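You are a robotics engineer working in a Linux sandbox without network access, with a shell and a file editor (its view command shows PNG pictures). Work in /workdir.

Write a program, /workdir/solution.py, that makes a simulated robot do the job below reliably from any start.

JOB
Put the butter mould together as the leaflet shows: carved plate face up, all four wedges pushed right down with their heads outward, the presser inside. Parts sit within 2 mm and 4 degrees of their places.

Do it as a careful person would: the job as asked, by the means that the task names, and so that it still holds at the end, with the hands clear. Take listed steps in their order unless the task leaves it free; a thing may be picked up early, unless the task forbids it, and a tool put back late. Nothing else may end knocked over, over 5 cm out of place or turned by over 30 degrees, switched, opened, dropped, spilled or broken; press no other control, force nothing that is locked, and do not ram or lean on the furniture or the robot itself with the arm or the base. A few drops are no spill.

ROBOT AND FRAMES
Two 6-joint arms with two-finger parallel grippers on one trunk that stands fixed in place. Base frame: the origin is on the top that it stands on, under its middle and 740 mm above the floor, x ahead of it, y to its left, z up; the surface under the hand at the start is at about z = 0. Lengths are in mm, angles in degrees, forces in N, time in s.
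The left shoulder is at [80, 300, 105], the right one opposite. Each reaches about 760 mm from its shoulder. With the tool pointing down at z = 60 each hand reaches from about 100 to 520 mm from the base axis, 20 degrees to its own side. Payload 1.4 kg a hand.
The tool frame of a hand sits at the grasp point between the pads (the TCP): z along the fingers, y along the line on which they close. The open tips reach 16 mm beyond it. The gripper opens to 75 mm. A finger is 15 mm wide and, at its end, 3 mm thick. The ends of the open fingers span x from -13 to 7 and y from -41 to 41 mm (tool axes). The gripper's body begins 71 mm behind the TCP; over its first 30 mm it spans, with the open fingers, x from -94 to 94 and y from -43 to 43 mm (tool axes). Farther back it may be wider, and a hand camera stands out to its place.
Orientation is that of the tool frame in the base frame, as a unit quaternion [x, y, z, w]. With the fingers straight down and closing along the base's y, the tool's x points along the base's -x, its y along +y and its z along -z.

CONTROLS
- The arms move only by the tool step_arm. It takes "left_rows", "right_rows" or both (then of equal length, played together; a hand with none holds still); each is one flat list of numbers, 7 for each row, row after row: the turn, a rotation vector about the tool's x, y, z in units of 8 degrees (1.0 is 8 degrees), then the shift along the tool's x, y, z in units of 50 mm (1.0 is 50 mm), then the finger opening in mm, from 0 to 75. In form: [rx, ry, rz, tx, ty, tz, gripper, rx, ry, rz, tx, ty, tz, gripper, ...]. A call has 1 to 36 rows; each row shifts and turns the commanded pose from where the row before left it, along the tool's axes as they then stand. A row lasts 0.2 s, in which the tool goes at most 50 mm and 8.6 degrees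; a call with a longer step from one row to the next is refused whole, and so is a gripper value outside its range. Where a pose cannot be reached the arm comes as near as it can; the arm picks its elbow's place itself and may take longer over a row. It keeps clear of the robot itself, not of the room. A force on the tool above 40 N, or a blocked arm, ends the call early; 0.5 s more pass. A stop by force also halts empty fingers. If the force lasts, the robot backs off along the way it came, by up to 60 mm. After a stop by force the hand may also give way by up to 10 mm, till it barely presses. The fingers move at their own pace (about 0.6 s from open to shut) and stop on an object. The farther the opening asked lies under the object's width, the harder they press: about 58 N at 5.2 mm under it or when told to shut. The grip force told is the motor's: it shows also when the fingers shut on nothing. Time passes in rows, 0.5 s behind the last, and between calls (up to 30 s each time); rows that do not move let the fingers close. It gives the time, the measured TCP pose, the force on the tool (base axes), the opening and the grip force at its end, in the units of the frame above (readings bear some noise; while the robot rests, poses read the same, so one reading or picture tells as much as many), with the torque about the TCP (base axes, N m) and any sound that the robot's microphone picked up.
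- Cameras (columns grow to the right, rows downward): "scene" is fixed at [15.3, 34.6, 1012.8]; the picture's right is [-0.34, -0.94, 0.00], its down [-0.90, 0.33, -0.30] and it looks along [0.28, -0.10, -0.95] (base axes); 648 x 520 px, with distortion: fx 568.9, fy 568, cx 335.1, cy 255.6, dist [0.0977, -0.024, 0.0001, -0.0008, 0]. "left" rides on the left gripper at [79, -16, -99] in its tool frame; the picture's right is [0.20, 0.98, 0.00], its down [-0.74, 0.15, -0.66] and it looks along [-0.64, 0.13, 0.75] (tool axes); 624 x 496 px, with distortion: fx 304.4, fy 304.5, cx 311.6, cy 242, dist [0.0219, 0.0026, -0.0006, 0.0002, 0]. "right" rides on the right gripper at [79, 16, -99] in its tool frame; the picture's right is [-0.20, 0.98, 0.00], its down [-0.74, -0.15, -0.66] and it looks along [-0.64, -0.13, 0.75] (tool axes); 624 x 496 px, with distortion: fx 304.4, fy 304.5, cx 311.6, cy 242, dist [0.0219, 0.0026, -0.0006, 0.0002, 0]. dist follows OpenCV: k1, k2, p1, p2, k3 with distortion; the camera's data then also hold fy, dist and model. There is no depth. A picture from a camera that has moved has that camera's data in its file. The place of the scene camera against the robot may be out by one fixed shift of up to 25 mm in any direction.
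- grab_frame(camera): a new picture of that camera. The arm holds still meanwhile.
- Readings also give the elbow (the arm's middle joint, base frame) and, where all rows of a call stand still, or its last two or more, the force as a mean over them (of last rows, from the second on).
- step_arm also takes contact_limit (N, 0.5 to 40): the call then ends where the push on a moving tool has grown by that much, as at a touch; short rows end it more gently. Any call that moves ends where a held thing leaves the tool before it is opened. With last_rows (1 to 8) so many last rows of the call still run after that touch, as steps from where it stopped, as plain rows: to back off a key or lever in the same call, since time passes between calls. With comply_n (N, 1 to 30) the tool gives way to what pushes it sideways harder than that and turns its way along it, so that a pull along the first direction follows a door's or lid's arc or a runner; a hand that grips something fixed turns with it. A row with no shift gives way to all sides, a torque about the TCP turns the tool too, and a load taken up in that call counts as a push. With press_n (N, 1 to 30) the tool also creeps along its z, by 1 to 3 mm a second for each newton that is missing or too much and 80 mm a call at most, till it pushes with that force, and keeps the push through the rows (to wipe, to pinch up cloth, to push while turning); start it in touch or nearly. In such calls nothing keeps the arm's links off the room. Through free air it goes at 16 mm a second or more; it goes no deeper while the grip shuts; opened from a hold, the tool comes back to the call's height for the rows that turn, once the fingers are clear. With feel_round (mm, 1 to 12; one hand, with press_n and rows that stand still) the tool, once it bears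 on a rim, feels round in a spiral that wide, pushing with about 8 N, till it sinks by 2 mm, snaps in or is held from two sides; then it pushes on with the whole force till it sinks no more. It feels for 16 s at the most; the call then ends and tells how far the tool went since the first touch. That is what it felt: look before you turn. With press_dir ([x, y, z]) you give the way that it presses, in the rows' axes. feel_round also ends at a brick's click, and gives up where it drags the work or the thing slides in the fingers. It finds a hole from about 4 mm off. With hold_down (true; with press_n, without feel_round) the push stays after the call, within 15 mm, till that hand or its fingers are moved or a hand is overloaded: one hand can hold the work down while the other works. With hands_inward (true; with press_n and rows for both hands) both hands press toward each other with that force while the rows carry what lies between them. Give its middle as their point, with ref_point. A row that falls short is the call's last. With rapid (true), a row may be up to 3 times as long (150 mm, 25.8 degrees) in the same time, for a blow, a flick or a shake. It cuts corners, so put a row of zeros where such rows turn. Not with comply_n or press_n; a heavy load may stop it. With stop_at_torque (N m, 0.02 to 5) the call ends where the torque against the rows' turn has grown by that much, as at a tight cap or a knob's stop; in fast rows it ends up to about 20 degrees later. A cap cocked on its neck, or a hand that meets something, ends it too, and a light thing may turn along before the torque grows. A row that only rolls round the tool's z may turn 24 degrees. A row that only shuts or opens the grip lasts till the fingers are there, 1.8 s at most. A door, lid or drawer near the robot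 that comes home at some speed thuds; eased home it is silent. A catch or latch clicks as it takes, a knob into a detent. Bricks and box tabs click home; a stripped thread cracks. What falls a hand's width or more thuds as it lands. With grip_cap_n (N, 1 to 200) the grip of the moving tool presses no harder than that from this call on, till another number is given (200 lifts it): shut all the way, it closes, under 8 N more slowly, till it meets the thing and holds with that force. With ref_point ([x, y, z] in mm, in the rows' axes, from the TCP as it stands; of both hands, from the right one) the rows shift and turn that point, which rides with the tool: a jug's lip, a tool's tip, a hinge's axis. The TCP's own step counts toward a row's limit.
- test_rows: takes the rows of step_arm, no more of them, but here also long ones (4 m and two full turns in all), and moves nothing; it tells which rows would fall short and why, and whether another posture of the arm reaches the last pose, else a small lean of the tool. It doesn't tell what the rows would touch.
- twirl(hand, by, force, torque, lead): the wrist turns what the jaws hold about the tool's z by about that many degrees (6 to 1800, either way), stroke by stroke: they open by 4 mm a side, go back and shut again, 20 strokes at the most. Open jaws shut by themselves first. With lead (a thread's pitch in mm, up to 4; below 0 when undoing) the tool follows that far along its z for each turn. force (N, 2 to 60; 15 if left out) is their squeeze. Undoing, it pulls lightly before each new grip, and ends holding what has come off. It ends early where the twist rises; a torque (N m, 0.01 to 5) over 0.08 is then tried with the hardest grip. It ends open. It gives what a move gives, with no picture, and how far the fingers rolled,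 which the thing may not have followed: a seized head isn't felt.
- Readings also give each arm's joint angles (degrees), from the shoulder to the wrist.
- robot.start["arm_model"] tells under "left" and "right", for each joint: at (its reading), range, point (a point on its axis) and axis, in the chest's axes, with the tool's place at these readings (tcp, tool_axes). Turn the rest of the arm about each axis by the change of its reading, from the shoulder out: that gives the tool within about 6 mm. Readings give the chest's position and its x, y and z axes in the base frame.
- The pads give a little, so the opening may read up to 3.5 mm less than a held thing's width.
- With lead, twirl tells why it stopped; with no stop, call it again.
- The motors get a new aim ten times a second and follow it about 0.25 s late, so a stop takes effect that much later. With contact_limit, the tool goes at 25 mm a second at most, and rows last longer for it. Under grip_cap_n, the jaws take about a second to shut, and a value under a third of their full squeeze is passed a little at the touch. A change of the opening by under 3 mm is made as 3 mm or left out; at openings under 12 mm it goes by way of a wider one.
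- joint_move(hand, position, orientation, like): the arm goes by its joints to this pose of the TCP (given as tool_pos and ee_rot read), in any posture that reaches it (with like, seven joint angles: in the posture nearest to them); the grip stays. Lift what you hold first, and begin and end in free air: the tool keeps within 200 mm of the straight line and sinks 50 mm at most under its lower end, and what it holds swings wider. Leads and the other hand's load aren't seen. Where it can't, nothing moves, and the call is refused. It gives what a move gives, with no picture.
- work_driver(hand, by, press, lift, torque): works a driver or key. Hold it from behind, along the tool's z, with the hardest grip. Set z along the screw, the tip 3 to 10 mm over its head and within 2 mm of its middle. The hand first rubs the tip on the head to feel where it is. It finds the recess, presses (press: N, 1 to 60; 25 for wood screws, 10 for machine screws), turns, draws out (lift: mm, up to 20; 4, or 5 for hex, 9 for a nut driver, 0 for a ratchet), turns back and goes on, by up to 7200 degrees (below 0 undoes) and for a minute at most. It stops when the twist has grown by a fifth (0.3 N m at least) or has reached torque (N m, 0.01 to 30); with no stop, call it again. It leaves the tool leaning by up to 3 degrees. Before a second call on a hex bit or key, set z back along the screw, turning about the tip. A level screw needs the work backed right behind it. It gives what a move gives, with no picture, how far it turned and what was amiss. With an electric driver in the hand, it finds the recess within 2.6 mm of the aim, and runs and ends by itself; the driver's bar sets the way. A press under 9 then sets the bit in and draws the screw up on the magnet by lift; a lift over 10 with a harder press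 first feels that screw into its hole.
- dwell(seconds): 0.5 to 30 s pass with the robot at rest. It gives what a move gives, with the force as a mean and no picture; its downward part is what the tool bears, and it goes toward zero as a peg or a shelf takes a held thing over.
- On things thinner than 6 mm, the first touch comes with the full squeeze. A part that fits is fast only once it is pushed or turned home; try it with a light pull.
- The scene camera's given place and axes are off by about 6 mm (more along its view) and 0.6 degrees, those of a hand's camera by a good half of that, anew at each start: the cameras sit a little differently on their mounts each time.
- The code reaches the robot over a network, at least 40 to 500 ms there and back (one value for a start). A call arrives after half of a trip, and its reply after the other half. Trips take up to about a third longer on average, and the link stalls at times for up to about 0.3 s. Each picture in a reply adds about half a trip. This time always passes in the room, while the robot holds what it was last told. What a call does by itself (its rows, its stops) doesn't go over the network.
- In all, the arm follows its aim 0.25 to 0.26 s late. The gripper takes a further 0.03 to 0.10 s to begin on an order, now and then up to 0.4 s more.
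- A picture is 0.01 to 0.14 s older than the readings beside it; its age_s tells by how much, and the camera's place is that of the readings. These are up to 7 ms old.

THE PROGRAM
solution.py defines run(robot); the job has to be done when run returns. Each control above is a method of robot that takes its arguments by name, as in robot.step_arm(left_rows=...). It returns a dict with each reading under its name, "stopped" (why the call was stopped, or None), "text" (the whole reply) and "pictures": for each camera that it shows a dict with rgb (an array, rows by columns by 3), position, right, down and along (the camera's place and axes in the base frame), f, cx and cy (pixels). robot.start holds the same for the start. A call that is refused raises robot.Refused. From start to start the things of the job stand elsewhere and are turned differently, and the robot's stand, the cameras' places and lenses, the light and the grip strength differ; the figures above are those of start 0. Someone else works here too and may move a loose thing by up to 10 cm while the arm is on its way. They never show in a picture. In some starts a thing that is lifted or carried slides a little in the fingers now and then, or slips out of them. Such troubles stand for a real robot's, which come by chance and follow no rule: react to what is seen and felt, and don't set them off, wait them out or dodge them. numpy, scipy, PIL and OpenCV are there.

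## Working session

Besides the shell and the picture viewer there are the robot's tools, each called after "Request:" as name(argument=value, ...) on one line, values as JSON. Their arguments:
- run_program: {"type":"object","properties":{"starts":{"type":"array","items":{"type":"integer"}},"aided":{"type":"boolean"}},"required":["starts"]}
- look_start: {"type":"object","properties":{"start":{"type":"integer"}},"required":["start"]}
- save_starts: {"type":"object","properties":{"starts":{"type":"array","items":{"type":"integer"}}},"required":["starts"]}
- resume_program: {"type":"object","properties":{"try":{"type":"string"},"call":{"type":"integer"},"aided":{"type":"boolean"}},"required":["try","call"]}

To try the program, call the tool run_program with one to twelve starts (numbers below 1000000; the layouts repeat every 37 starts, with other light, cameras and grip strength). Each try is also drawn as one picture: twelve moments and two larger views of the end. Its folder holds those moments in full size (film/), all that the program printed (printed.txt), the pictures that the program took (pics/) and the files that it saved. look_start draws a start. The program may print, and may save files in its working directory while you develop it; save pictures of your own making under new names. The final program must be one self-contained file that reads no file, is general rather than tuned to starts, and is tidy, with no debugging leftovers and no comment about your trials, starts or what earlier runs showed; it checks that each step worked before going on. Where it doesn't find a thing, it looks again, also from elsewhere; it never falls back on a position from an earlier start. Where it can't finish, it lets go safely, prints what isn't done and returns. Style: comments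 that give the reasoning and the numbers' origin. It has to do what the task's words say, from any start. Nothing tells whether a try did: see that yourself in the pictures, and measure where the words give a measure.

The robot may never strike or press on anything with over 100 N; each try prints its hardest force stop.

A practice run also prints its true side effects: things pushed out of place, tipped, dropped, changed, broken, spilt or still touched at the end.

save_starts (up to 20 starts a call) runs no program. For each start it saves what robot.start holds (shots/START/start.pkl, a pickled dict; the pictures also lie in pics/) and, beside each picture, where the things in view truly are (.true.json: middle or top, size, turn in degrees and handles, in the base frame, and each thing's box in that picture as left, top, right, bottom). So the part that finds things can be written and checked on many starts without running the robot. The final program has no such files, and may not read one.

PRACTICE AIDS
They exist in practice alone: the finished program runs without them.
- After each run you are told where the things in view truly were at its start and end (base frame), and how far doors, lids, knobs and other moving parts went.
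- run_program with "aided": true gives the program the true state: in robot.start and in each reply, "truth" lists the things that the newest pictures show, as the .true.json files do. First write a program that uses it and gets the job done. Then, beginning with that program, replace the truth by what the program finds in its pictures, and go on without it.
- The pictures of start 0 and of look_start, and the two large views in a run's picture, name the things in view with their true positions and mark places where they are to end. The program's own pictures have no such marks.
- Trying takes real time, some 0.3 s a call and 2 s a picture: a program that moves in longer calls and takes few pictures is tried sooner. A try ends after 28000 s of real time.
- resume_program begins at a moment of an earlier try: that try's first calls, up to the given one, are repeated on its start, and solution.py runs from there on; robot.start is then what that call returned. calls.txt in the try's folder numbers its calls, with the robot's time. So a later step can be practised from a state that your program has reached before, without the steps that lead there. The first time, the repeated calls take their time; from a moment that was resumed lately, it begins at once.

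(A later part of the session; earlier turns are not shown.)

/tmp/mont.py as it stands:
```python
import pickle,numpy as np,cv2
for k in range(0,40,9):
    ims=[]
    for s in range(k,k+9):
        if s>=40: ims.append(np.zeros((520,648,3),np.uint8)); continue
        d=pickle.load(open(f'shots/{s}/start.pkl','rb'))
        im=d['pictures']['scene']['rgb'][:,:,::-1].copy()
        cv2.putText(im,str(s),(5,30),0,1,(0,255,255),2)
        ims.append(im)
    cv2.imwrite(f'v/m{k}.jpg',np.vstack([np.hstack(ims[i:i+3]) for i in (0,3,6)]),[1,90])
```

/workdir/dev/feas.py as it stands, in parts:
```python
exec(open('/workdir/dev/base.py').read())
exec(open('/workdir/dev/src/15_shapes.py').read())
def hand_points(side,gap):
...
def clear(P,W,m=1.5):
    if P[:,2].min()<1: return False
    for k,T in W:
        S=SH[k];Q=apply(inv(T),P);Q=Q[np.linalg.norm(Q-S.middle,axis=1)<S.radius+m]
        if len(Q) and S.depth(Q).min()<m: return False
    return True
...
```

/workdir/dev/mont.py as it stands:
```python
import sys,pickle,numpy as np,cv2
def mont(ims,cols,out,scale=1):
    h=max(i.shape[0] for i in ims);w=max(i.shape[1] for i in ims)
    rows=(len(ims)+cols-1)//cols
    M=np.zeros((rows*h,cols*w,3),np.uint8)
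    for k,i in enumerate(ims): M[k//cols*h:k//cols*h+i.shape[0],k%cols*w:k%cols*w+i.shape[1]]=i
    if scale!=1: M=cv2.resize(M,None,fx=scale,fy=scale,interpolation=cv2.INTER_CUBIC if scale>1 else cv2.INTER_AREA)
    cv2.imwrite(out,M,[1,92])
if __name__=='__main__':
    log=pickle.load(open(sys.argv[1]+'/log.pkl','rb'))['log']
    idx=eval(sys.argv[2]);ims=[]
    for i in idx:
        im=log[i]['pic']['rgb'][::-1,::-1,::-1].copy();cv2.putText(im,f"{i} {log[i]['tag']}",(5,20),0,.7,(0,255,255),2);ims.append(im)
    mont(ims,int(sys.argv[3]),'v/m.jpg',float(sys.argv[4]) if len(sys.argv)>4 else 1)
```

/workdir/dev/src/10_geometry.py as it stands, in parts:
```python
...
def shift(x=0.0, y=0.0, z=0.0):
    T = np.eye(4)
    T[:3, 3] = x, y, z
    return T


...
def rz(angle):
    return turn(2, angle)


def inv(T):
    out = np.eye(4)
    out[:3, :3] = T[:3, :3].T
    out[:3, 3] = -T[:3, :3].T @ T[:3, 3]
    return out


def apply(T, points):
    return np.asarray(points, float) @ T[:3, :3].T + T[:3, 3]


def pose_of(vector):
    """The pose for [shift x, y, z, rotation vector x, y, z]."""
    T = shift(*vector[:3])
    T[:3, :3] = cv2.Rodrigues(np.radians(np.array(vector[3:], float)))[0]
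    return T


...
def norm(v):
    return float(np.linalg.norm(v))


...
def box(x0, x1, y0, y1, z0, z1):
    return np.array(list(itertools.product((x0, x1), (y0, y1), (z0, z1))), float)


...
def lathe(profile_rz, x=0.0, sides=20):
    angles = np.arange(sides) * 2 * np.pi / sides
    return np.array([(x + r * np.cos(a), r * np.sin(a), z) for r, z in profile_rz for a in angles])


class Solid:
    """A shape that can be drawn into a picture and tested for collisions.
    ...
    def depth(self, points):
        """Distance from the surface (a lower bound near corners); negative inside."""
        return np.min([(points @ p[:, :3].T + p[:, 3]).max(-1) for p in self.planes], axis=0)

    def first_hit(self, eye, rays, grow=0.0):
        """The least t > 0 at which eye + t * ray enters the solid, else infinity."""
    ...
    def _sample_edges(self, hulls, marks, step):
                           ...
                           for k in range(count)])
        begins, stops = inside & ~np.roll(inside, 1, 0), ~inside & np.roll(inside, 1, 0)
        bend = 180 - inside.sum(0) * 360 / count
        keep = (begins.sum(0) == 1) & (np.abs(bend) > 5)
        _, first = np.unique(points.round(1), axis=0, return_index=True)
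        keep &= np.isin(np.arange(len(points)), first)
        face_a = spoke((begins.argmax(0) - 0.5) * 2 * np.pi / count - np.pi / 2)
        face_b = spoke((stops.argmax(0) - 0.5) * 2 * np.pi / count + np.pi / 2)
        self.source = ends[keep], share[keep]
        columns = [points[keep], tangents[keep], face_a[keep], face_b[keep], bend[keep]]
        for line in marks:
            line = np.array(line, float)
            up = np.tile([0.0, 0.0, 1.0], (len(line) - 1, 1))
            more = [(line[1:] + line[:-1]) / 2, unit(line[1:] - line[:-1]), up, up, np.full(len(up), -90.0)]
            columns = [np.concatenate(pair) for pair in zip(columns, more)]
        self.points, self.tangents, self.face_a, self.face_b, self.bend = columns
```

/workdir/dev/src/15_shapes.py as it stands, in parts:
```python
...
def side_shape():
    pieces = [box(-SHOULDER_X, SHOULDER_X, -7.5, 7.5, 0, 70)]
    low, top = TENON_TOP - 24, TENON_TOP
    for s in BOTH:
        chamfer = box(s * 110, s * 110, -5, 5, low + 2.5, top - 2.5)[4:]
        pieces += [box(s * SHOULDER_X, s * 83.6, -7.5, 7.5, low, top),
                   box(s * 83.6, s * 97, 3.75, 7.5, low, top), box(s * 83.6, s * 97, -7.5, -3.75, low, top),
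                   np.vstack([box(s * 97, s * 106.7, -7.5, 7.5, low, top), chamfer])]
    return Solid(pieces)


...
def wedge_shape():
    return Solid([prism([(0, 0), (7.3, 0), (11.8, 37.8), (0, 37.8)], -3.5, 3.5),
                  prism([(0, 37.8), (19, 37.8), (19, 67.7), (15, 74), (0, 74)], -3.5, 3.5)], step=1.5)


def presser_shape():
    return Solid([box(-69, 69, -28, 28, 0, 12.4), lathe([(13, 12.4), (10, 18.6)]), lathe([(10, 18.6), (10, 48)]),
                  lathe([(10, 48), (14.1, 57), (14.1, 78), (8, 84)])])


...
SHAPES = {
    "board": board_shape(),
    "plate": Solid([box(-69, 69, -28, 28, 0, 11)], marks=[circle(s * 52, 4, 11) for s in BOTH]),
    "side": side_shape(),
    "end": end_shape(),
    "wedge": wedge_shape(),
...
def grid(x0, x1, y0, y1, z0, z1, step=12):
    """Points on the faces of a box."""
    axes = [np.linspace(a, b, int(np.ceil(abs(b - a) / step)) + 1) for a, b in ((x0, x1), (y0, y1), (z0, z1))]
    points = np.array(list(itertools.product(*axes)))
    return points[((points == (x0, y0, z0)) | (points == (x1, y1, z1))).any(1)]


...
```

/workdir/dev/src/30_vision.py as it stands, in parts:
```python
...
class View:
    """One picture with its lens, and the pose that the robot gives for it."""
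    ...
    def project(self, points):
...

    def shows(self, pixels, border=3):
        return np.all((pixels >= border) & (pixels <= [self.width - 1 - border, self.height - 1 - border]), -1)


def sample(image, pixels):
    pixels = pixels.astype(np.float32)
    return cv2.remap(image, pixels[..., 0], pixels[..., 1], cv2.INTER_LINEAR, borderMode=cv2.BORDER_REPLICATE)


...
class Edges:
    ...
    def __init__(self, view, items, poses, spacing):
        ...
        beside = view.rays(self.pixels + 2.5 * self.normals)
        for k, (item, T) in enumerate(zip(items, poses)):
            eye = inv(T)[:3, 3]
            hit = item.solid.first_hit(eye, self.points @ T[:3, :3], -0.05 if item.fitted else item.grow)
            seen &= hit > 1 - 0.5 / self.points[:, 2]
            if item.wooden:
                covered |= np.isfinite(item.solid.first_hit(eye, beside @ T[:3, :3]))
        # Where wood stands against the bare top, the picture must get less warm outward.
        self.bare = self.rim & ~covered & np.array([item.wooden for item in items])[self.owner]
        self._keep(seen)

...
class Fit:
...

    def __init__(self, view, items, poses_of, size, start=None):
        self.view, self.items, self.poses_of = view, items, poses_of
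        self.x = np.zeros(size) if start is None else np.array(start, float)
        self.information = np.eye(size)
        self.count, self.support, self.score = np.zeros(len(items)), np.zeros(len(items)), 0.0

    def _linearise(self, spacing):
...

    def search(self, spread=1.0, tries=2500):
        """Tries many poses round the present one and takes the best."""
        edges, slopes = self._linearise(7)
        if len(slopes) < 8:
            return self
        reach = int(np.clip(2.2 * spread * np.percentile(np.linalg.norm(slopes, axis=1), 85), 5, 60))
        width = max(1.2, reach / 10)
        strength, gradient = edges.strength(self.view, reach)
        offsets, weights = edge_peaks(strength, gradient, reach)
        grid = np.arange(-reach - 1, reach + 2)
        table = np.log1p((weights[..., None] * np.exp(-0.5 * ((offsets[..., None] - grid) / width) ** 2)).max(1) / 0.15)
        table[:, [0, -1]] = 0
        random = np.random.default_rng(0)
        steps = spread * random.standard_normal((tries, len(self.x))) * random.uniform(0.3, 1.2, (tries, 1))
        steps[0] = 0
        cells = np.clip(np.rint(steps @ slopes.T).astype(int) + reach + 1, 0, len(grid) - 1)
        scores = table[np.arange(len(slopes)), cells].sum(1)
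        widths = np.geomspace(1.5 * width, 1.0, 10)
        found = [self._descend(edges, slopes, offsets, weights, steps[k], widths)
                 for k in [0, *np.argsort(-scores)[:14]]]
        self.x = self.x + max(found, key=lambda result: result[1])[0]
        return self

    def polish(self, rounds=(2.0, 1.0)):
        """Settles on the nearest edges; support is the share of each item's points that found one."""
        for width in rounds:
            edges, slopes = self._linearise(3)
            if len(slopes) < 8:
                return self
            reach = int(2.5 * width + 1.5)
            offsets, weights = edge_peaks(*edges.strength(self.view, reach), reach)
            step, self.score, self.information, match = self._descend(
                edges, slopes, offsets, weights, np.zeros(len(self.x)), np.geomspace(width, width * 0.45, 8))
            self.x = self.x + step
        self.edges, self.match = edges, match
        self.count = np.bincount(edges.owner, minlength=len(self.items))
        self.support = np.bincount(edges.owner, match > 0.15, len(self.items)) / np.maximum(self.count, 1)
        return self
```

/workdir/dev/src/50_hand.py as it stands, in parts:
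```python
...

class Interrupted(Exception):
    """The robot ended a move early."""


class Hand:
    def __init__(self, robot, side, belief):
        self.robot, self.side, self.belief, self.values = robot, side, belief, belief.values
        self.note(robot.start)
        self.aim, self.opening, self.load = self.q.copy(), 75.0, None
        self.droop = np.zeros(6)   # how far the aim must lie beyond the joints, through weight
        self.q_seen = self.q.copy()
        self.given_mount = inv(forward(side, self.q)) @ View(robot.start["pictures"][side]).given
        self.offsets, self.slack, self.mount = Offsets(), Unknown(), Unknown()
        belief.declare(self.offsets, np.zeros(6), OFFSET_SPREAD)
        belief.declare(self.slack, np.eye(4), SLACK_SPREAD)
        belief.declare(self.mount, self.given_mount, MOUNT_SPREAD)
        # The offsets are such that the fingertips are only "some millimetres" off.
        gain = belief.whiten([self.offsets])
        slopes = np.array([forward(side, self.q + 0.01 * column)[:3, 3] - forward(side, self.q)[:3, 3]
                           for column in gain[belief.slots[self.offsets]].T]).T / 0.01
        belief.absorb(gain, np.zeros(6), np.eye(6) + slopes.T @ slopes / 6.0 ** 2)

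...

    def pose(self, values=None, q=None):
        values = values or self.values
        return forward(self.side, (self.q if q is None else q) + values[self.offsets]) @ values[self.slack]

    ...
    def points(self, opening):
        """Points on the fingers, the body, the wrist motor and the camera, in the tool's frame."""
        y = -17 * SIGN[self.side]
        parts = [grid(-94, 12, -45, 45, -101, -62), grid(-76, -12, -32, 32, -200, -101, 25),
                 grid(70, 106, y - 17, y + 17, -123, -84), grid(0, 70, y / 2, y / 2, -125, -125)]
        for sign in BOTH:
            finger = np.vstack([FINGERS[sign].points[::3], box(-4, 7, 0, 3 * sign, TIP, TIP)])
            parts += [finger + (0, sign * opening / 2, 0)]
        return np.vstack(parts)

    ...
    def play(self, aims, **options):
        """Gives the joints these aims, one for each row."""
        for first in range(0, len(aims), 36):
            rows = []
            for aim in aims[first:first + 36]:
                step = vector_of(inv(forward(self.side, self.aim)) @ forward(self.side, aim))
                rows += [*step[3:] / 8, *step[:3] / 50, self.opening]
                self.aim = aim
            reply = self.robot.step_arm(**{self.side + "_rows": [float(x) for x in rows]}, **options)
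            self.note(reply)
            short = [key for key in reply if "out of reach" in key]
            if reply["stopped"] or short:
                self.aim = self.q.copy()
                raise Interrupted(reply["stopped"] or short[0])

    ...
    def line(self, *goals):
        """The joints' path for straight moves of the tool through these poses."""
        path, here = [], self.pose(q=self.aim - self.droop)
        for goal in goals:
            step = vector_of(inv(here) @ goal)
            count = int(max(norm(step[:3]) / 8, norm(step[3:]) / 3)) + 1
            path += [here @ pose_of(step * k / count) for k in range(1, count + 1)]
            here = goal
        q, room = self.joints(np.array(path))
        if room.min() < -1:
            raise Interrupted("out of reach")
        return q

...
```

View /workdir/v/m.jpg

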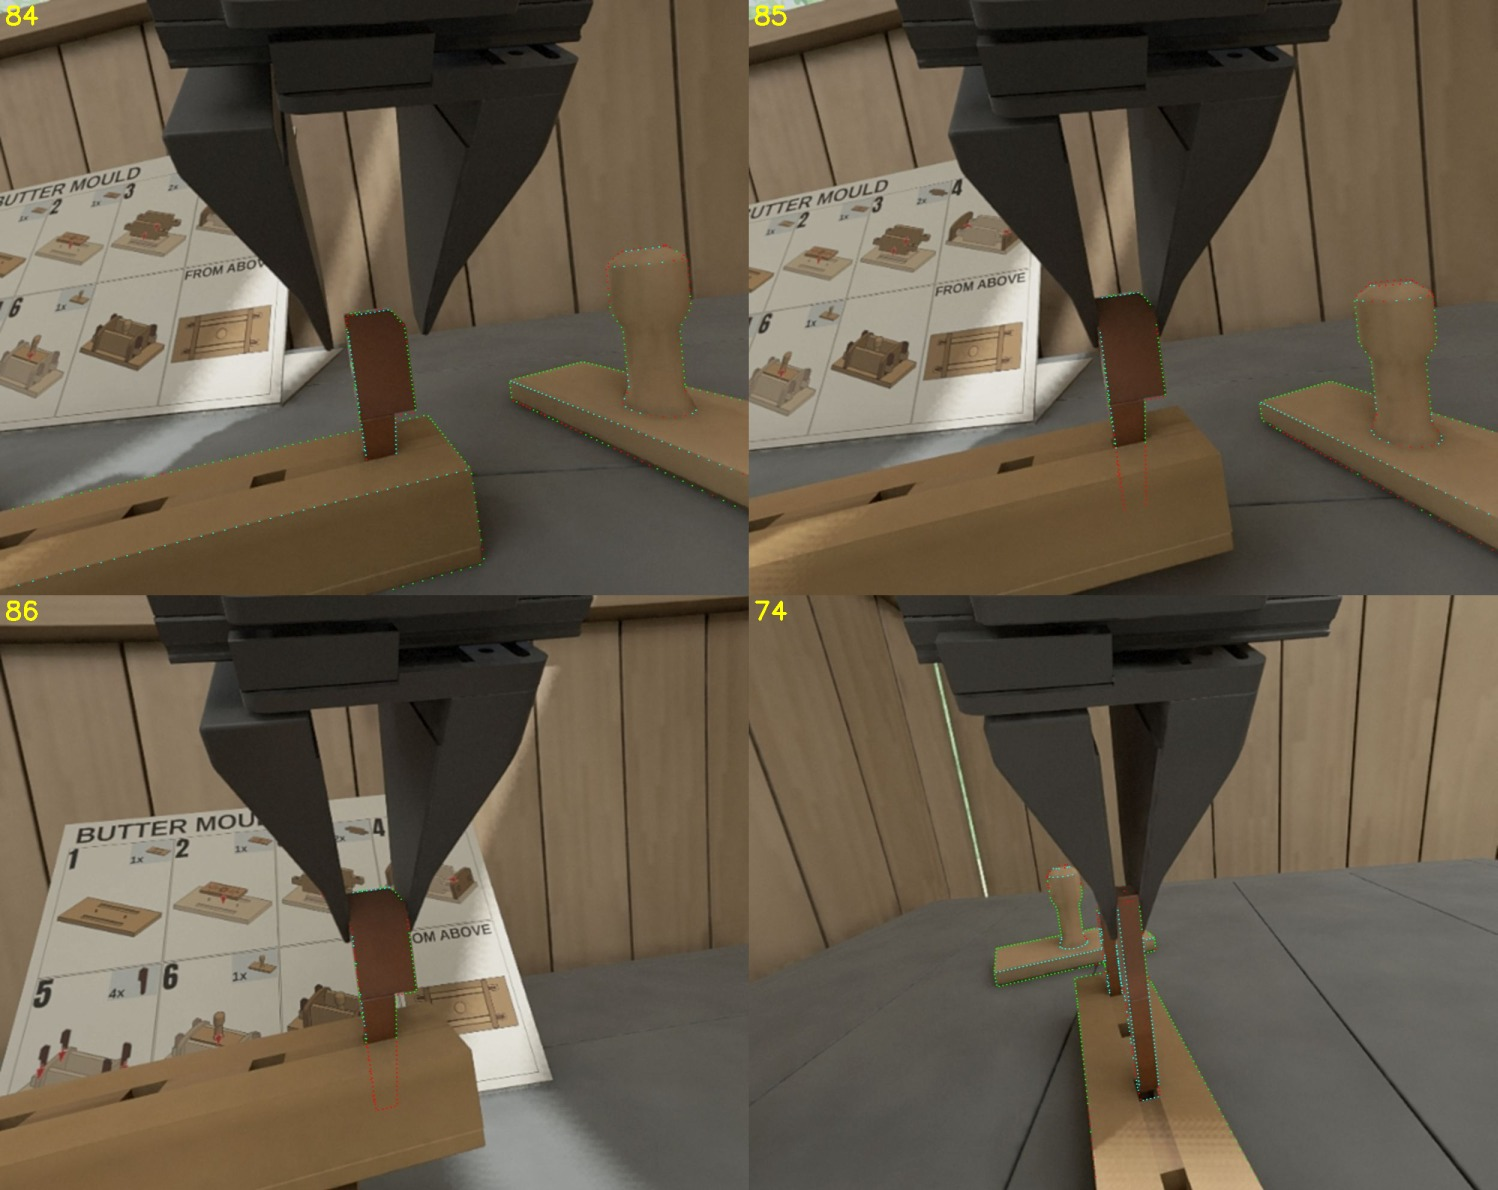

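```bash
cd /workdir; python3 - <<'E'
import pickle,cv2,numpy as np
L=pickle.load(open('dev/layouts.pkl','rb'))
print({t['name']:t['size'] for t in L[0]})
a=cv2.imread('runs/012_start0/look085.jpg')[400:900,820:1248]
b=cv2.imread('runs/012_start0/look084.jpg')[370:870,820:1248]
cv2.imwrite('v/m.jpg',cv2.resize(np.hstack([a,b]),None,fx=1.8,fy=1.8,interpolation=cv2.INTER_CUBIC))
E
grep -n -A12 "PLAN presser" runs/012_start0/printed.txt | cut -c1-170; cat dev/base.py | head -80; ls runs/012_start0 runs/012_start0/pics | head -20
```

```text
{'mould board': [270.0, 124.0, 24.0], 'carved plate': [138.0, 56.0, 11.0], 'mould side': [220.0, 15.0, 70.0], 'arched mould end': [14.0, 120.0, 76.0], 'wedge': [20.0, 7.0, 74.0], 'butter presser': [138.0, 56.0, 84.0], 'wedge block': [160.0, 44.0, 30.0], 'drying rack': [190.0, 110.0, 20.0], 'butter mould leaflet': [420.0, 193.0, 265.0]}
175:PLAN presser right 1.95501065797849 28
176-  look 93 r call 249 (0.1s) pre 260/0.89
177-  look 94 r call 251 (0.2s) pre 252/0.88 blo 5/0.00
178-  look 95 r call 253 (0.1s) REJ pre 243/0.91 blo 24/0.00 | pre 243/0.91
179-grip error [ 0.06 -0.03 -0.2   0.08 -0.31 -0.16] gap 26.2
180-  look 96 r call 257 (0.1s) pre 224/0.82
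181-  look 97 r call 259 (0.6s) REJ boa 48/0.15 pla 17/0.29 sid 77/0.17 sid 18/0.33 end 15/0.00 end 88/0.10 wed 40/0.03 wed 4/1.00 wed 66/0.24 rac 592/0.86 | wed 3/1.00 r
182-  look 98 r call 261 (0.5s) REJ boa 69/0.10 pla 10/0.30 sid 86/0.15 sid 26/0.19 end 22/0.00 end 93/0.12 wed 44/0.05 wed 19/0.05 wed 59/0.19 rac 629/0.86 | rac 628/0.8
183-  look 99 r call 263 (0.4s) REJ boa 69/0.06 pla 11/0.27 sid 87/0.18 sid 24/0.17 end 42/0.48 end 92/0.14 wed 40/0.10 wed 25/0.12 wed 58/0.26 rac 629/0.85 | rac 630/0.8
184-line up [ 0.02 -1.67  0.08 -0.19 -0.    0.39]
185-  look 100 r call 265 (0.6s) REJ boa 61/0.08 pla 12/0.00 sid 84/0.26 sid 26/0.15 end 45/0.53 end 91/0.13 wed 38/0.13 wed 16/0.06 wed 69/0.25 rac 621/0.85 | end 40/0.6
186-line up [ 1.27 -0.5   1.75 -0.04  0.34  0.1 ]
187-  look 101 r call 267 (0.6s) REJ boa 67/0.09 pla 11/0.18 sid 86/0.20 sid 24/0.08 end 43/0.56 end 92/0.15 wed 39/0.18 wed 28/0.00 wed 62/0.16 rac 599/0.87 | end 44/0.5
import pickle,sys,time,glob,json
exec(open('/workdir/dev/src/10_geometry.py').read())
np.set_printoptions(suppress=True,precision=2,linewidth=170)
sys.path.insert(0,'/workdir/dev')
from mont import mont
def truth_pose(t):
    n=t['name'];c=t['centre'];T=shift(c[0],c[1],t['foot_top_z'][0])@rz(t['yaw'])
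    k={'mould board':'board','carved plate':'plate','mould side':'side','arched mould end':'end','wedge':'wedge','butter presser':'presser','wedge block':'block','drying rack':'rack','butter mould leaflet':'leaflet'}[n]
    if k=='end': T=T@rz(90)
    if k=='wedge': T=T@shift(-10)
    return k,T
LAY=pickle.load(open('/workdir/dev/layouts.pkl','rb'))
exec(open('/workdir/dev/src/30_vision.py').read())
def overlay(fit,z=2,roi=None,gamma=.75):
    v=fit.view;im=(255*(np.clip(v.rgb[:,:,::-1],0,255)/255.)**gamma).astype(np.uint8)
    im=cv2.resize(im,None,fx=z,fy=z,interpolation=cv2.INTER_CUBIC)
    e=Edges(v,fit.items,fit.poses_of(fit.x),3)
    if len(e.pixels):
      o,w=edge_peaks(*e.strength(v,3),3);m=(w*np.exp(-.5*(o/.6)**2)).max(1)
      for (u,vv),mm,b in zip((e.pixels+.5)*z-.5,m,e.bare):
        cv2.circle(im,(int(u*8),int(vv*8)),5 if z<3 else 8,((0,255,0) if b else (255,255,0)) if mm>.15 else (0,0,255),-1,cv2.LINE_AA,3)
    if roi=='auto' and len(e.pixels):
        lo=np.maximum(e.pixels.min(0)-10,0).astype(int)*z;hi=(e.pixels.max(0)+10).astype(int)*z;im=im[lo[1]:hi[1],lo[0]:hi[0]]
    elif roi not in(None,'auto'): im=im[roi[1]*z:roi[3]*z,roi[0]*z:roi[2]*z]
    return np.ascontiguousarray(im[::-1,::-1])
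def tool_of(read,side):
    T=shift(*read[side+'_tool_pos']);T[:3,:3]=Rotation.from_quat(read[side+'_ee_rot']).as_matrix();return T
MOUNT={'left':pose_of([78.95,-16.35,-98.35,-34.35,-27.94,74.69]),'right':pose_of([78.9,16.35,-99.5,-29.46,-36.26,96.82])}
def ba_step(groups,par,shapes,free,prior=3.,width=1.0):
    """groups: lists of (fit, names of the items' shapes) that share x. One Gauss-Newton step on the shape parameters."""
    base={k:np.vstack(v[0]) for k,v in shapes(par).items()}
    D=[{k:(np.vstack(v[0])-base[k])/.01 for k,v in shapes({**par,n:par[n]+.01}).items()} for n in free]
    H=np.eye(len(free))/prior**2;g=np.zeros(len(free));res=[];back=[]
    for grp in groups:
      x=grp[0][0].x;Hx=np.eye(len(x));B=np.zeros((len(x),len(free)));gx=-x
      for f,names in grp:
        f.x=x
        e,S,worth=f._linearise(3)
        if len(S)<10: continue
        reach=int(2.5*width+1.5);o,w=edge_peaks(*e.strength(f.view,reach),reach)
        pull=w*np.exp(-.5*(o/width)**2);tot=pull.sum(1);r=(pull*o).sum(1)/(tot+1e-9);tr=worth*f.SHARE*tot/(tot+.25)/width**2
        poses=f.poses_of(f.x);A=np.zeros((len(r),len(free)))
        for k,n in enumerate(names):
            m=(e.owner==k)
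            if not m.any() or n not in base: continue
            ends,share=f.items[k].solid.source;m&=e.index<len(ends);ii=e.index[m]
            for j,d in enumerate(D):
                if not d[n].any(): continue
                dp=(d[n][ends[ii,0]]*(1-share[ii])+d[n][ends[ii,1]]*share[ii])@poses[k][:3,:3].T
                A[m,j]=((f.view.project(e.points[m]+.01*dp)-e.pixels[m])*e.normals[m]).sum(1)/.01
        Hx+=S.T@(tr[:,None]*S);B+=S.T@(tr[:,None]*A);gx=gx+S.T@(tr*r);H+=A.T@(tr[:,None]*A);g+=A.T@(tr*r);res+=list(r[tot>.15])
      H-=B.T@np.linalg.solve(Hx,B);g-=B.T@np.linalg.solve(Hx,gx);back.append((Hx,B,gx))
    d=np.linalg.solve(H,g)
    for grp,(Hx,B,gx) in zip(groups,back):
        x=grp[0][0].x+np.linalg.solve(Hx,gx-B@d)
        for f,_ in grp: f.x=x
    return {**par,**{n:par[n]+x for n,x in zip(free,d)}},np.sqrt(np.diag(np.linalg.inv(H))),np.sqrt(np.mean(np.square(res)))
exec(open('/workdir/dev/fingerpar.py').read())
FP={'z0': 13.99, 'n0': 6.74, 'f0': -4.04, 't0': 2.49, 'z1': -13.2, 'n1': 7.15, 't1': 7.01, 'z2': -43.31, 'n2': 7.32, 't2': 19.38, 'n3': 7.41, 't3': 23.77, 'f3': -60.49, 'zb': 1.2, 'fb': -17.35, 'i0': -0.32, 'i3': 1.72}
FS={k:Solid(*v,step=1.5) for k,v in fshapes(FP).items()}
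BODY=Solid([box(-94,12,-70,70,-100,-52)],edges=False)
def mount_of(start,side):
    SIG=np.array([2,2,4,.35,.35,.35]);gap=start[side+'_finger_gap']
    def poses(x):
        T=inv(MOUNT[side]@pose_of(x*SIG));return [T@shift(0,gap/2),T@shift(0,-gap/2),T]
    f=Fit(View(start['pictures'][side]),[Item(FS['fp'],wooden=False),Item(FS['fm'],wooden=False),Item(BODY,False,False)],poses,6).search().polish()
    return MOUNT[side]@pose_of(f.x*SIG)
def hand_items(M,gap):
    T=inv(M);return [Item(FS['fp'],False,False,1.5),Item(FS['fm'],False,False,1.5),Item(BODY,False,False,1)],[T@shift(0,gap/2),T@shift(0,-gap/2),T]
exec(open('/workdir/dev/src/20_kinematics.py').read())
runs/012_start0:
calls.txt
film
film.png
log.pkl
look000.jpg
look001.jpg
look002.jpg
look003.jpg
look004.jpg
look005.jpg
look006.jpg
look007.jpg
look008.jpg
look009.jpg
look010.jpg
look011.jpg
look012.jpg
look013.jpg
look014.jpg
```

View /workdir/v/m.jpg

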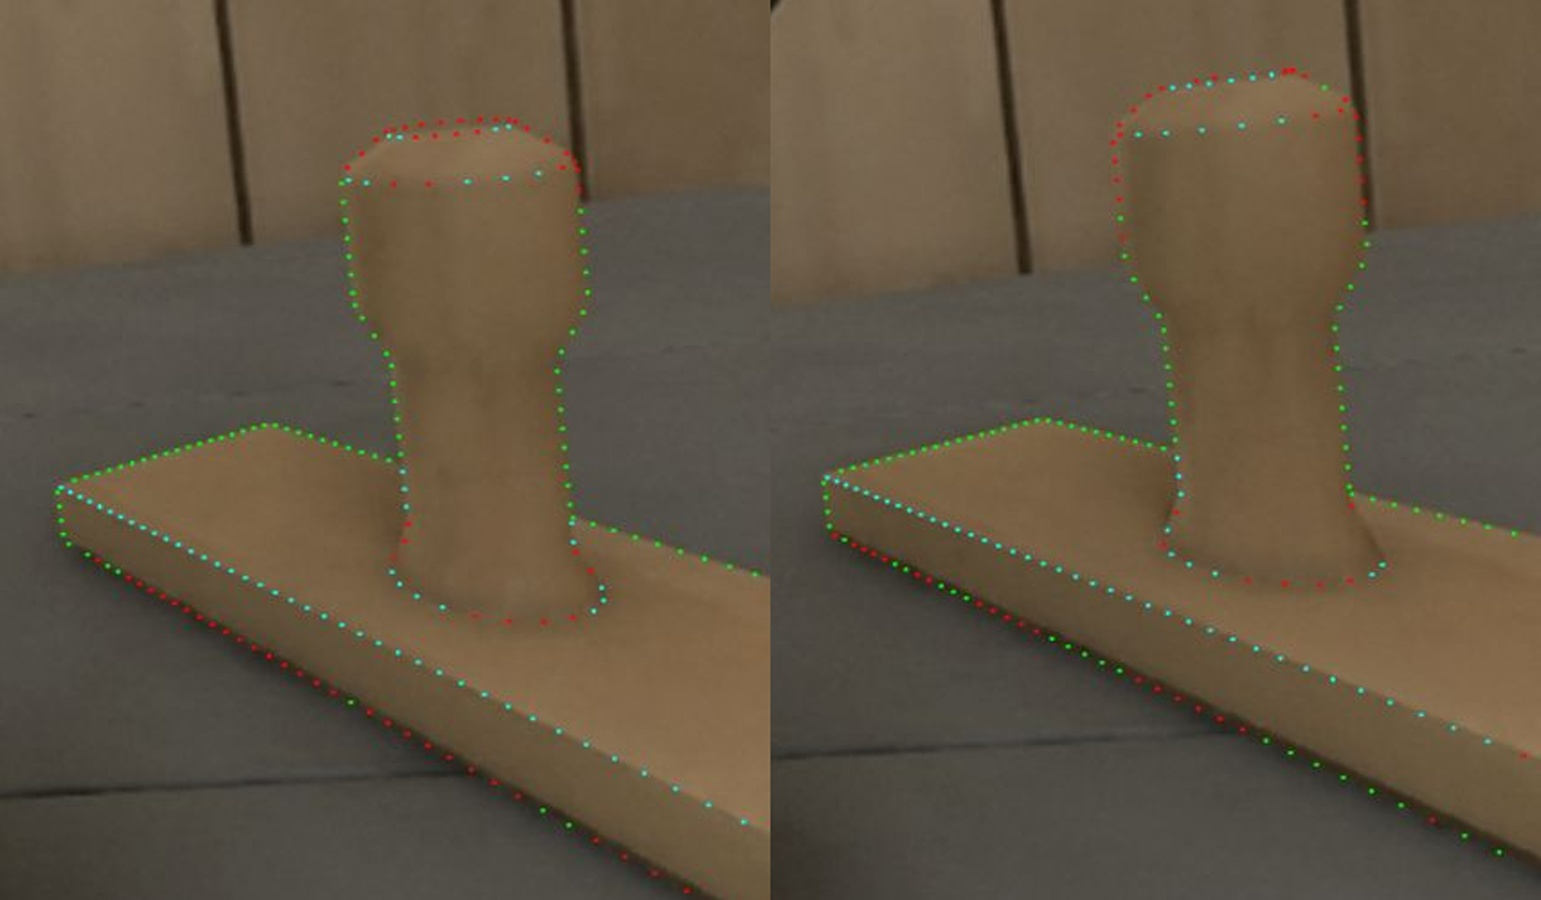

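```bash
cd /workdir; python3 - <<'E'
import pickle,cv2,numpy as np,glob
f=sorted(glob.glob('runs/012_start0/pics/*.png')); print(len(f),f[:5],f[-2:])
log=pickle.load(open('runs/012_start0/log.pkl','rb'))
exec(open('dev/src/10_geometry.py').read()); exec(open('dev/src/30_vision.py').read())
ims=[]
for n in (55,58,68,79,75,90):
    L=log[n]; g=[x for x in f if 'scene' not in x][n+2] ; 
    im=cv2.imread(g); p=dict(L['pic'],rgb=im); v=View(p)
    T=[t for k,t,h in L['things'] if h][0]
    u=v.project(apply(inv(L['camera'])@T,[[4,0,2]]))[0].astype(int)
    c=im[u[1]-32:u[1]+32,u[0]-32:u[0]+32][::-1,::-1]; c=(255*(c/255.)**.65).astype(np.uint8)
    ims.append(cv2.resize(c,(512,512),interpolation=cv2.INTER_CUBIC)); print(n,g,L['call'])
cv2.imwrite('v/m.jpg',np.vstack([np.hstack(ims[:3]),np.hstack(ims[3:])]))
E
sed -n 107,115p runs/012_start0/printed.txt | cut -c1-150
```

```text
108 ['runs/012_start0/pics/000_left.png', 'runs/012_start0/pics/000_right.png', 'runs/012_start0/pics/000_scene.png', 'runs/012_start0/pics/003_right.png', 'runs/012_start0/pics/006_right.png'] ['runs/012_start0/pics/323_right.png', 'runs/012_start0/pics/333_right.png']
55 runs/012_start0/pics/176_right.png 147
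58 runs/012_start0/pics/183_right.png 153
68 runs/012_start0/pics/216_right.png 183
79 runs/012_start0/pics/247_right.png 211
75 runs/012_start0/pics/238_right.png 203
90 runs/012_start0/pics/277_right.png 239
stage 32 [ 3.07  0.76 37.42  0.32  0.   -0.17] [ 0.  -0.1  2. ]
circle 3.0 [ 1.17  0.39 37.44  0.24  0.25 -0.33] [-1.1 -1.1  1.4]
circle 4.0 [ 1.06  1.   37.45  0.4   0.25 -0.33] [-1.5 -1.1  0.5]
circle 5.0 [ 0.86 -0.52 34.93  0.16  0.16 -0.17] [-0.7 -0.8  0.2]
circle 6.0 [ 0.87 -1.32 31.91 -0.17  0.16 -0.24] [-0.7 -0.5 -0.7]
stage 15 [ 1.27 -1.48 14.67 -0.23 -0.25 -0.32] [0.6 0.  0.2]
  look 59 r call 160 (0.2s) boa 51/0.96 pla 57/1.00 sid 74/0.72 sid 53/0.91 end 138/0.72 wed 17/0.82 wed 6/0.67 blo 89/0.74 | wed 32/0.97
seen [ 2.15  0.39 14.88 -0.14 -0.26 -0.06]
  look 60 r call 165 (0.2s) boa 64/0.97 pla 57/1.00 sid 71/0.72 sid 53/0.77 end 128/0.79 wed 67/0.94 wed 41/0.88 wed 9/1.00 blo 96/0.83 | wed 41/1.00
```

View /workdir/v/m.jpg

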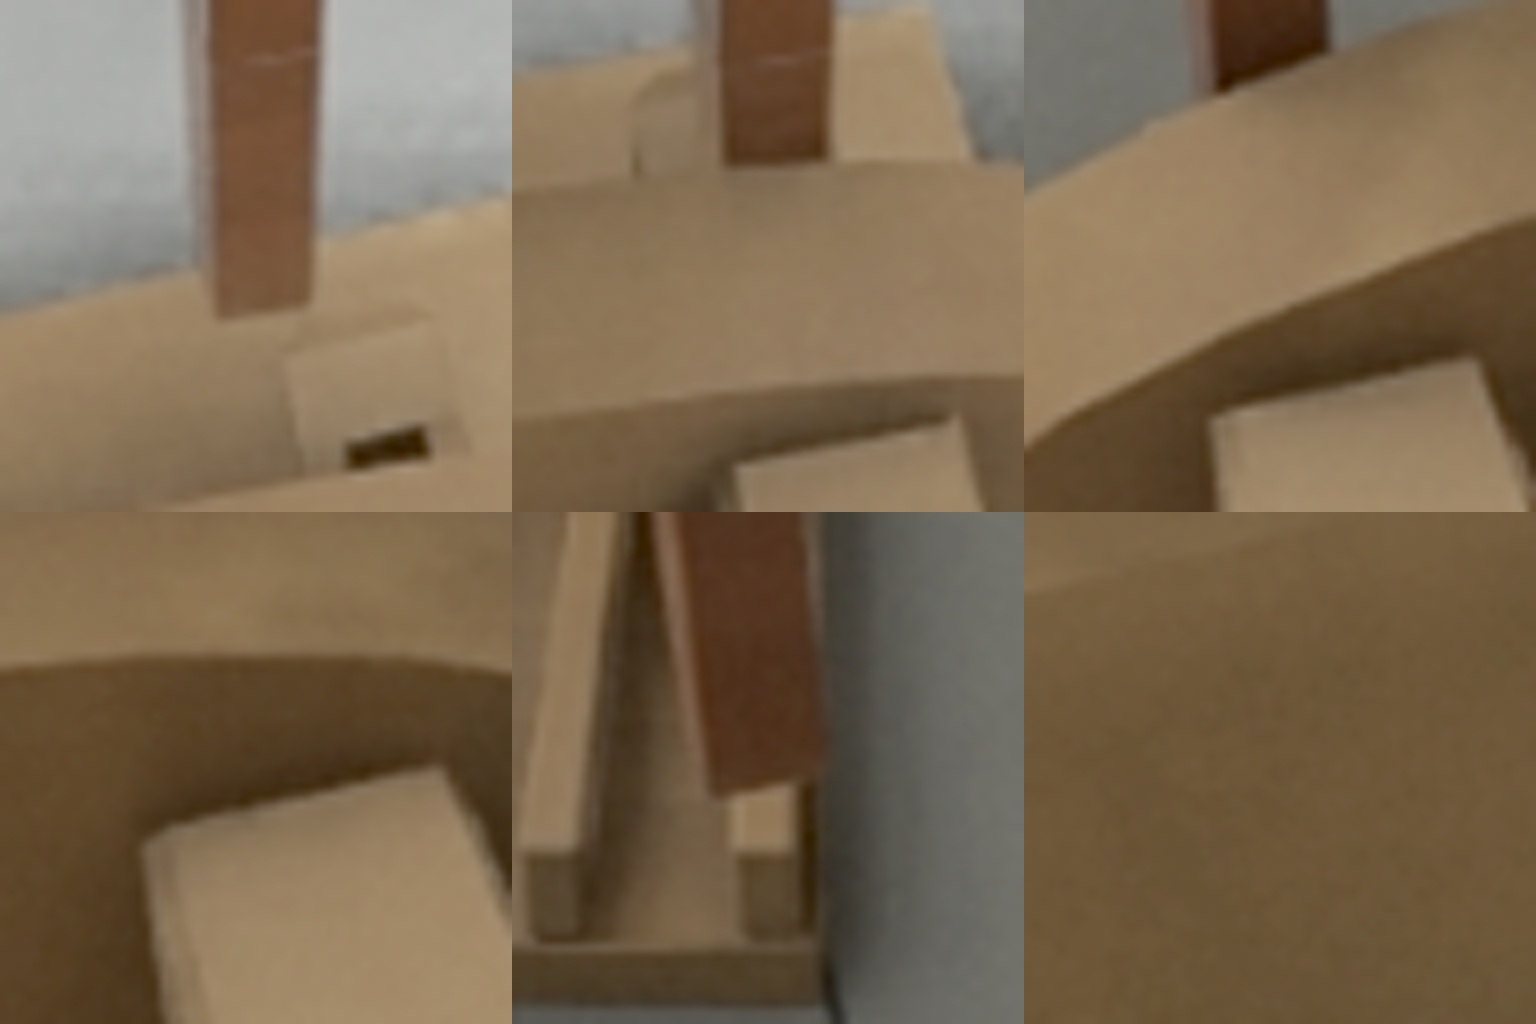

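```bash
cd /workdir/dev/src; cp -r /workdir/dev/src /workdir/dev/src_ctx2
python3 - <<'E'
import re
def sub(f,a,b,n=1):
    s=open(f).read(); assert a in s,(f,a); open(f,'w').write(s.replace(a,b,n))
sub('10_geometry.py',"        self.source = ends[keep], share[keep]\n","")
sub('15_shapes.py','''    return Solid([box(-69, 69, -28, 28, 0, 12.4), lathe([(13, 12.4), (10, 18.6)]), lathe([(10, 18.6), (10, 48)]),
                  lathe([(10, 48), (14.1, 57), (14.1, 78), (8, 84)])])''','''    base = np.vstack([box(-67, 67, -26, 26, 0, 0)[::2], box(-69, 69, -28, 28, 2, 12.2)])
    return Solid([base, lathe([(13, 12.2), (10, 18.6)]), lathe([(10, 18.6), (10, 48)]),
                  lathe([(10, 48), (14, 57), (14, 78), (8, 84)])])''')
sub('15_shapes.py',"(19, 37.8), (19, 67.7), (15, 74)","(19.6, 37.8), (19.6, 67.7), (15.4, 74)")
sub('15_shapes.py',"box(s * 83.6, s * 97, 3.75, 7.5, low, top), box(s * 83.6, s * 97, -7.5, -3.75, low, top)","box(s * 83.6, s * 97, 4, 7.5, low, top), box(s * 83.6, s * 97, -7.5, -4, low, top)")
sub('30_vision.py','''        self.bare = self.rim & ~covered & np.array([item.wooden for item in items])[self.owner]
''','''        self.bare = self.rim & ~covered & view.on_top(beside) & np.array([item.wooden for item in items])[self.owner]
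''')
sub('30_vision.py','''    def shows(self''','''    def on_top(self, rays):
        """Which rays end on the open top, short of the leaflet and the wooden walls."""
        rays, eye = rays @ self.given[:3, :3].T, self.given[:3, 3]
        x, y, _ = (eye + rays * eye[2] / np.maximum(-rays[:, 2:], 1e-6)).T
        return (x > -40) & (x < 640) & (np.abs(y) < 700)

    def shows(self''')
sub('30_vision.py','''    def search(self, spread=1.0, tries=2500):
        """Tries many poses round the present one and takes the best."""
        edges, slopes = self._linearise(7)
        if len(slopes) < 8:
            return self
        reach = int(np.clip(2.2 * spread * np.percentile(np.linalg.norm(slopes, axis=1), 85), 5, 60))
''','''    def search(self, within=30.0, tries=2500):
        """Tries many poses that move the edges by about within pixels at most, and takes the best."""
        edges, slopes = self._linearise(7)
        if len(slopes) < 8:
            return self
        effect, axes = np.linalg.eigh(slopes.T @ slopes / len(slopes))
        spread = axes / np.sqrt(1 + np.abs(effect) / within ** 2)
        reach = int(np.clip(2.2 * np.percentile(np.linalg.norm(slopes @ spread, axis=1), 85), 5, 60))
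''')
sub('30_vision.py',"steps = spread * random.standard_normal((tries, len(self.x))) * random.uniform(0.3, 1.2, (tries, 1))","steps = random.standard_normal((tries, len(self.x))) @ spread.T * random.uniform(0.3, 1.2, (tries, 1))")
sub('30_vision.py','''"""Settles on the nearest edges; support is the share of each item's points that found one."""''','''"""Settles on the nearest edges, and counts each item's points in sight and those that found one."""''')
sub('30_vision.py','''        self.edges, self.match = edges, match
''','')
sub('30_vision.py',"        self.support = np.bincount(edges.owner, match > 0.15, len(self.items)) / np.maximum(self.count, 1)","        self.found = np.bincount(edges.owner, match > 0.15, len(self.items))")
sub('30_vision.py',"self.count, self.support, self.score = np.zeros(len(items)), np.zeros(len(items)), 0.0","self.count, self.found = np.zeros(len(items)), np.zeros(len(items))")
sub('30_vision.py',"step, self.score, self.information, match","step, _, self.information, match")
sub('30_vision.py','''    def __init__(self, view, items, poses_of, size, start=None):
        self.view, self.items, self.poses_of = view, items, poses_of
        self.x = np.zeros(size) if start is None else np.array(start, float)
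        self.information = np.eye(size)
''','''    def __init__(self, view, items, poses_of, size):
        self.view, self.items, self.poses_of = view, items, poses_of
        self.x, self.information = np.zeros(size), np.eye(size)
''')
E
cat > 35_woodmap.py <<'E'


class WoodMap:
    """Where a picture shows wood that no known thing explains, laid out over the table.

    A point inside a thing always shows as wood. Of an upright line beside a
    thing, the foot or the top shows as something else. Both hold from any
    side, so one template for each turn of a thing serves the whole table.
    """

    CELL = 5.0
    X, Y = np.meshgrid(np.arange(40, 900, CELL), np.arange(-760, 860, CELL))

    def __init__(self, view, camera, items, poses):
        self.view, self.eye, self.levels = view, inv(camera), {}
        coarse = np.dstack(np.meshgrid(np.arange(2, view.width, 4), np.arange(2, view.height, 4)))
        rays = view.rays(coarse.reshape(-1, 2))
        hidden = np.zeros((2, len(rays)), np.float32)
        for item, T in zip(items, poses):
            hidden[int(item.wooden)] += np.isfinite(item.solid.first_hit(inv(T)[:3, 3], rays @ T[:3, :3], 2.0))
        by_hand, by_wood = (cv2.resize(np.minimum(layer, 1).reshape(coarse.shape[:2]), (view.width, view.height))
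                            for layer in hidden)
        # The top's own warmth depends on the camera's colour cast.
        top = view.warmth[2::4, 2::4].ravel()[view.on_top(rays) & (hidden.sum(0) == 0)]
        wood = np.clip((view.warmth - (np.percentile(top, 30) if len(top) else 0) - 0.07) / 0.08, 0, 1)
        wood = wood * (1 - by_wood)
        self.image = (np.dstack([wood, 1 - wood]) * (1 - by_hand[..., None])).astype(np.float32)

    def level(self, z):
        """For the points at this height: how surely they show as wood, and as not wood."""
        if z not in self.levels:
            points = apply(self.eye, np.c_[self.X.ravel(), self.Y.ravel(), np.full(self.X.size, z)])
            pixels = self.view.project(points)
            valid = (self.view.shows(pixels, 0) & (points[:, 2] > 30)).reshape(self.X.shape)
            self.levels[z] = sample(self.image, pixels.reshape(*self.X.shape, 2)) * valid[..., None]
        return self.levels[z]

    def places(self, solids, poses, most=3):
        """The likeliest places of a group of solids: (score up to 2, pose on the table)."""
        corners = np.vstack([apply(T, solid.corners) for solid, T in zip(solids, poses)])
        top = round(corners[:, 2].max())
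        heights = sorted({3, max(top // 2, 3), max(top - 5, 3)})
        half = int(np.linalg.norm(corners[:, :2], axis=1).max() / self.CELL) + 5
        x, y = np.meshgrid(*[np.arange(-half, half + 1) * self.CELL] * 2)
        inside = np.array([np.min([solid.depth(apply(inv(T), np.dstack([x, y, 0 * x + z])))
                                   for solid, T in zip(solids, poses)], 0) < 0.5 for z in heights], np.float32)
        outline = ConvexHull(corners[:, :2]).equations
        beyond = (np.dstack([x, y]) @ outline[:, :2].T + outline[:, 2]).max(-1)
        ring = ((beyond > 3) & (beyond < 15)).astype(np.float32)
        maps = [self.level(z)[..., 0] for z in heights] + [np.maximum(self.level(0)[..., 1], self.level(top)[..., 1])]
        templates = [*inside / inside.sum(), ring / ring.sum()]
        yaws, scores = np.arange(0, 360, 7.5), []
        for yaw in yaws:
            turned = cv2.getRotationMatrix2D((half, half), -yaw, 1.0)
            scores.append(sum(cv2.filter2D(layer, -1, cv2.warpAffine(template, turned, ring.shape),
                                           borderType=cv2.BORDER_CONSTANT)
                              for layer, template in zip(maps, templates)))
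        scores, found = np.array(scores), []
        for _ in range(most):
            k, row, column = np.unravel_index(scores.argmax(), scores.shape)
            found.append((scores[k, row, column], shift(self.X[row, column], self.Y[row, column]) @ rz(yaws[k])))
            alike = np.abs((yaws - yaws[k] + 180) % 360 - 180) < 50
            scores[alike, max(row - 10, 0):row + 11, max(column - 10, 0):column + 11] = 0
        return found
E
cat > 40_world.py <<'E'

# ---------------------------------------------------------------------------
# What is known: the arms' errors and the things' places, in one Kalman filter
# ---------------------------------------------------------------------------


class Unknown:
    """Six numbers that pictures correct. This one is a pose, corrected in its own frame."""

    def moved(self, value, delta):
        return value @ pose_of(delta)


class Offsets(Unknown):
    def moved(self, value, delta):
        return value + delta


class Thing(Unknown):
    """A thing with its pose in its parent's frame: the table (None), another thing or a hand."""

    def __init__(self, kind, values):
        self.kind, self.solid, self.values = kind, SHAPES[kind], values
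        self.parent, self.seat = None, None
        self.last_place = None   # where to look first when it has gone

    @property
    def root(self):
        return self.parent.root if isinstance(self.parent, Thing) else self

    @property
    def known(self):
        return self.root in self.values

    @property
    def held(self):
        return isinstance(self.root.parent, Hand)

    def moved(self, value, delta):
        # A held thing shifts and turns about the pads, and a loose one on the table.
        if isinstance(self.parent, Hand):
            return pose_of(delta) @ value
        pivot = shift(*value[:3, 3]) if self.parent is None else value
        return pivot @ pose_of(delta) @ inv(pivot) @ value

    def pose(self, values=None):
        values = values or self.values
        return values[self] if self.parent is None else self.parent.pose(values) @ values[self]


class Belief:
    """The values of all unknowns, and their joint covariance."""

    def __init__(self):
        self.values, self.slots, self.covariance = {}, {}, np.zeros((0, 0))

    def enrol(self, key):
        self.slots[key] = len(self.covariance) + np.arange(6)
        self.covariance = np.pad(self.covariance, (0, 6))
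        return key

    def declare(self, key, value, spread):
        """Starts afresh with this value, give or take spread."""
        self.values[key] = value
        self.fade(key, 0.0, spread)

    def fade(self, key, keep, spread):
        """Keeps that share of the unknown's error and adds new doubt to it."""
        slot = self.slots[key]
        self.covariance[slot] *= keep
        self.covariance[:, slot] *= keep
        self.covariance[slot, slot] += np.square(spread)

    def loosen(self, key, spread):
        self.fade(key, 1.0, spread)

    def whiten(self, keys):
        """A matrix that turns independent unit errors in these keys into errors of all unknowns."""
        slots = np.concatenate([self.slots[key] for key in keys])
        variances, axes = np.linalg.eigh(self.covariance[np.ix_(slots, slots)])
        counts = variances > 1e-4
        return self.covariance[:, slots] @ (axes[:, counts] / np.sqrt(variances[counts]))

    def tried(self, keys, delta):
        return {**self.values, **{key: key.moved(self.values[key], delta[self.slots[key]]) for key in keys}}

    def absorb(self, gain, x, information):
        self.values.update(self.tried(list(self.values), gain @ x))
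        self.covariance -= gain @ (np.eye(len(x)) - np.linalg.inv(information)) @ gain.T

    def state(self):
        return dict(self.values), self.covariance.copy()

    def restore(self, state):
        self.values.clear()
        self.values.update(state[0])
        self.covariance = state[1].copy()
E
python3 - <<'E'
def sub(f,a,b,n=1):
    s=open(f).read(); assert a in s,(f,a); open(f,'w').write(s.replace(a,b,n))
f='50_hand.py'
sub(f,"self.offsets, self.slack, self.mount = Offsets(), Unknown(), Unknown()","self.offsets, self.slack, self.mount = map(belief.enrol, (Offsets(), Unknown(), Unknown()))")
sub(f,'''class Interrupted(Exception):
    """The robot ended a move early."""
''','''class Setback(Exception):
    """A step did not work; it may be tried again."""
''')
sub(f,'raise Interrupted(reply["stopped"] or short[0])','''raise Setback(reply["stopped"] or short[0])
            if self.load and not self.holds():
                raise Setback(f"the {self.load.kind} has left the fingers")''')
sub(f,'raise Interrupted("out of reach")','raise Setback("out of reach")')
sub(f,'''    def pose(self, values=None, q=None):''','''    def holds(self):
        return self.gap > 0.6 * self.load_gap

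    def pose(self, values=None, q=None):''')
sub(f,"        self.aim, self.opening, self.load = self.q.copy(), 75.0, None\n","        self.aim, self.opening = self.q.copy(), 75.0\n        self.load, self.load_gap = None, 0.0\n")
sub(f,'''        parts = [grid(-94, 12, -45, 45, -101, -62), grid(-76, -12, -32, 32, -200, -101, 25),
                 grid(70, 106, y - 17, y + 17, -123, -84), grid(0, 70, y / 2, y / 2, -125, -125)]''','''        parts = [grid(-98, 15, -48, 48, -101, -60), grid(-80, -8, -36, 36, -200, -101, 25),
                 grid(67, 110, y - 20, y + 20, -127, -80), grid(0, 70, y / 2, y / 2, -125, -125)]''')
E
```

```text
(no output)
```

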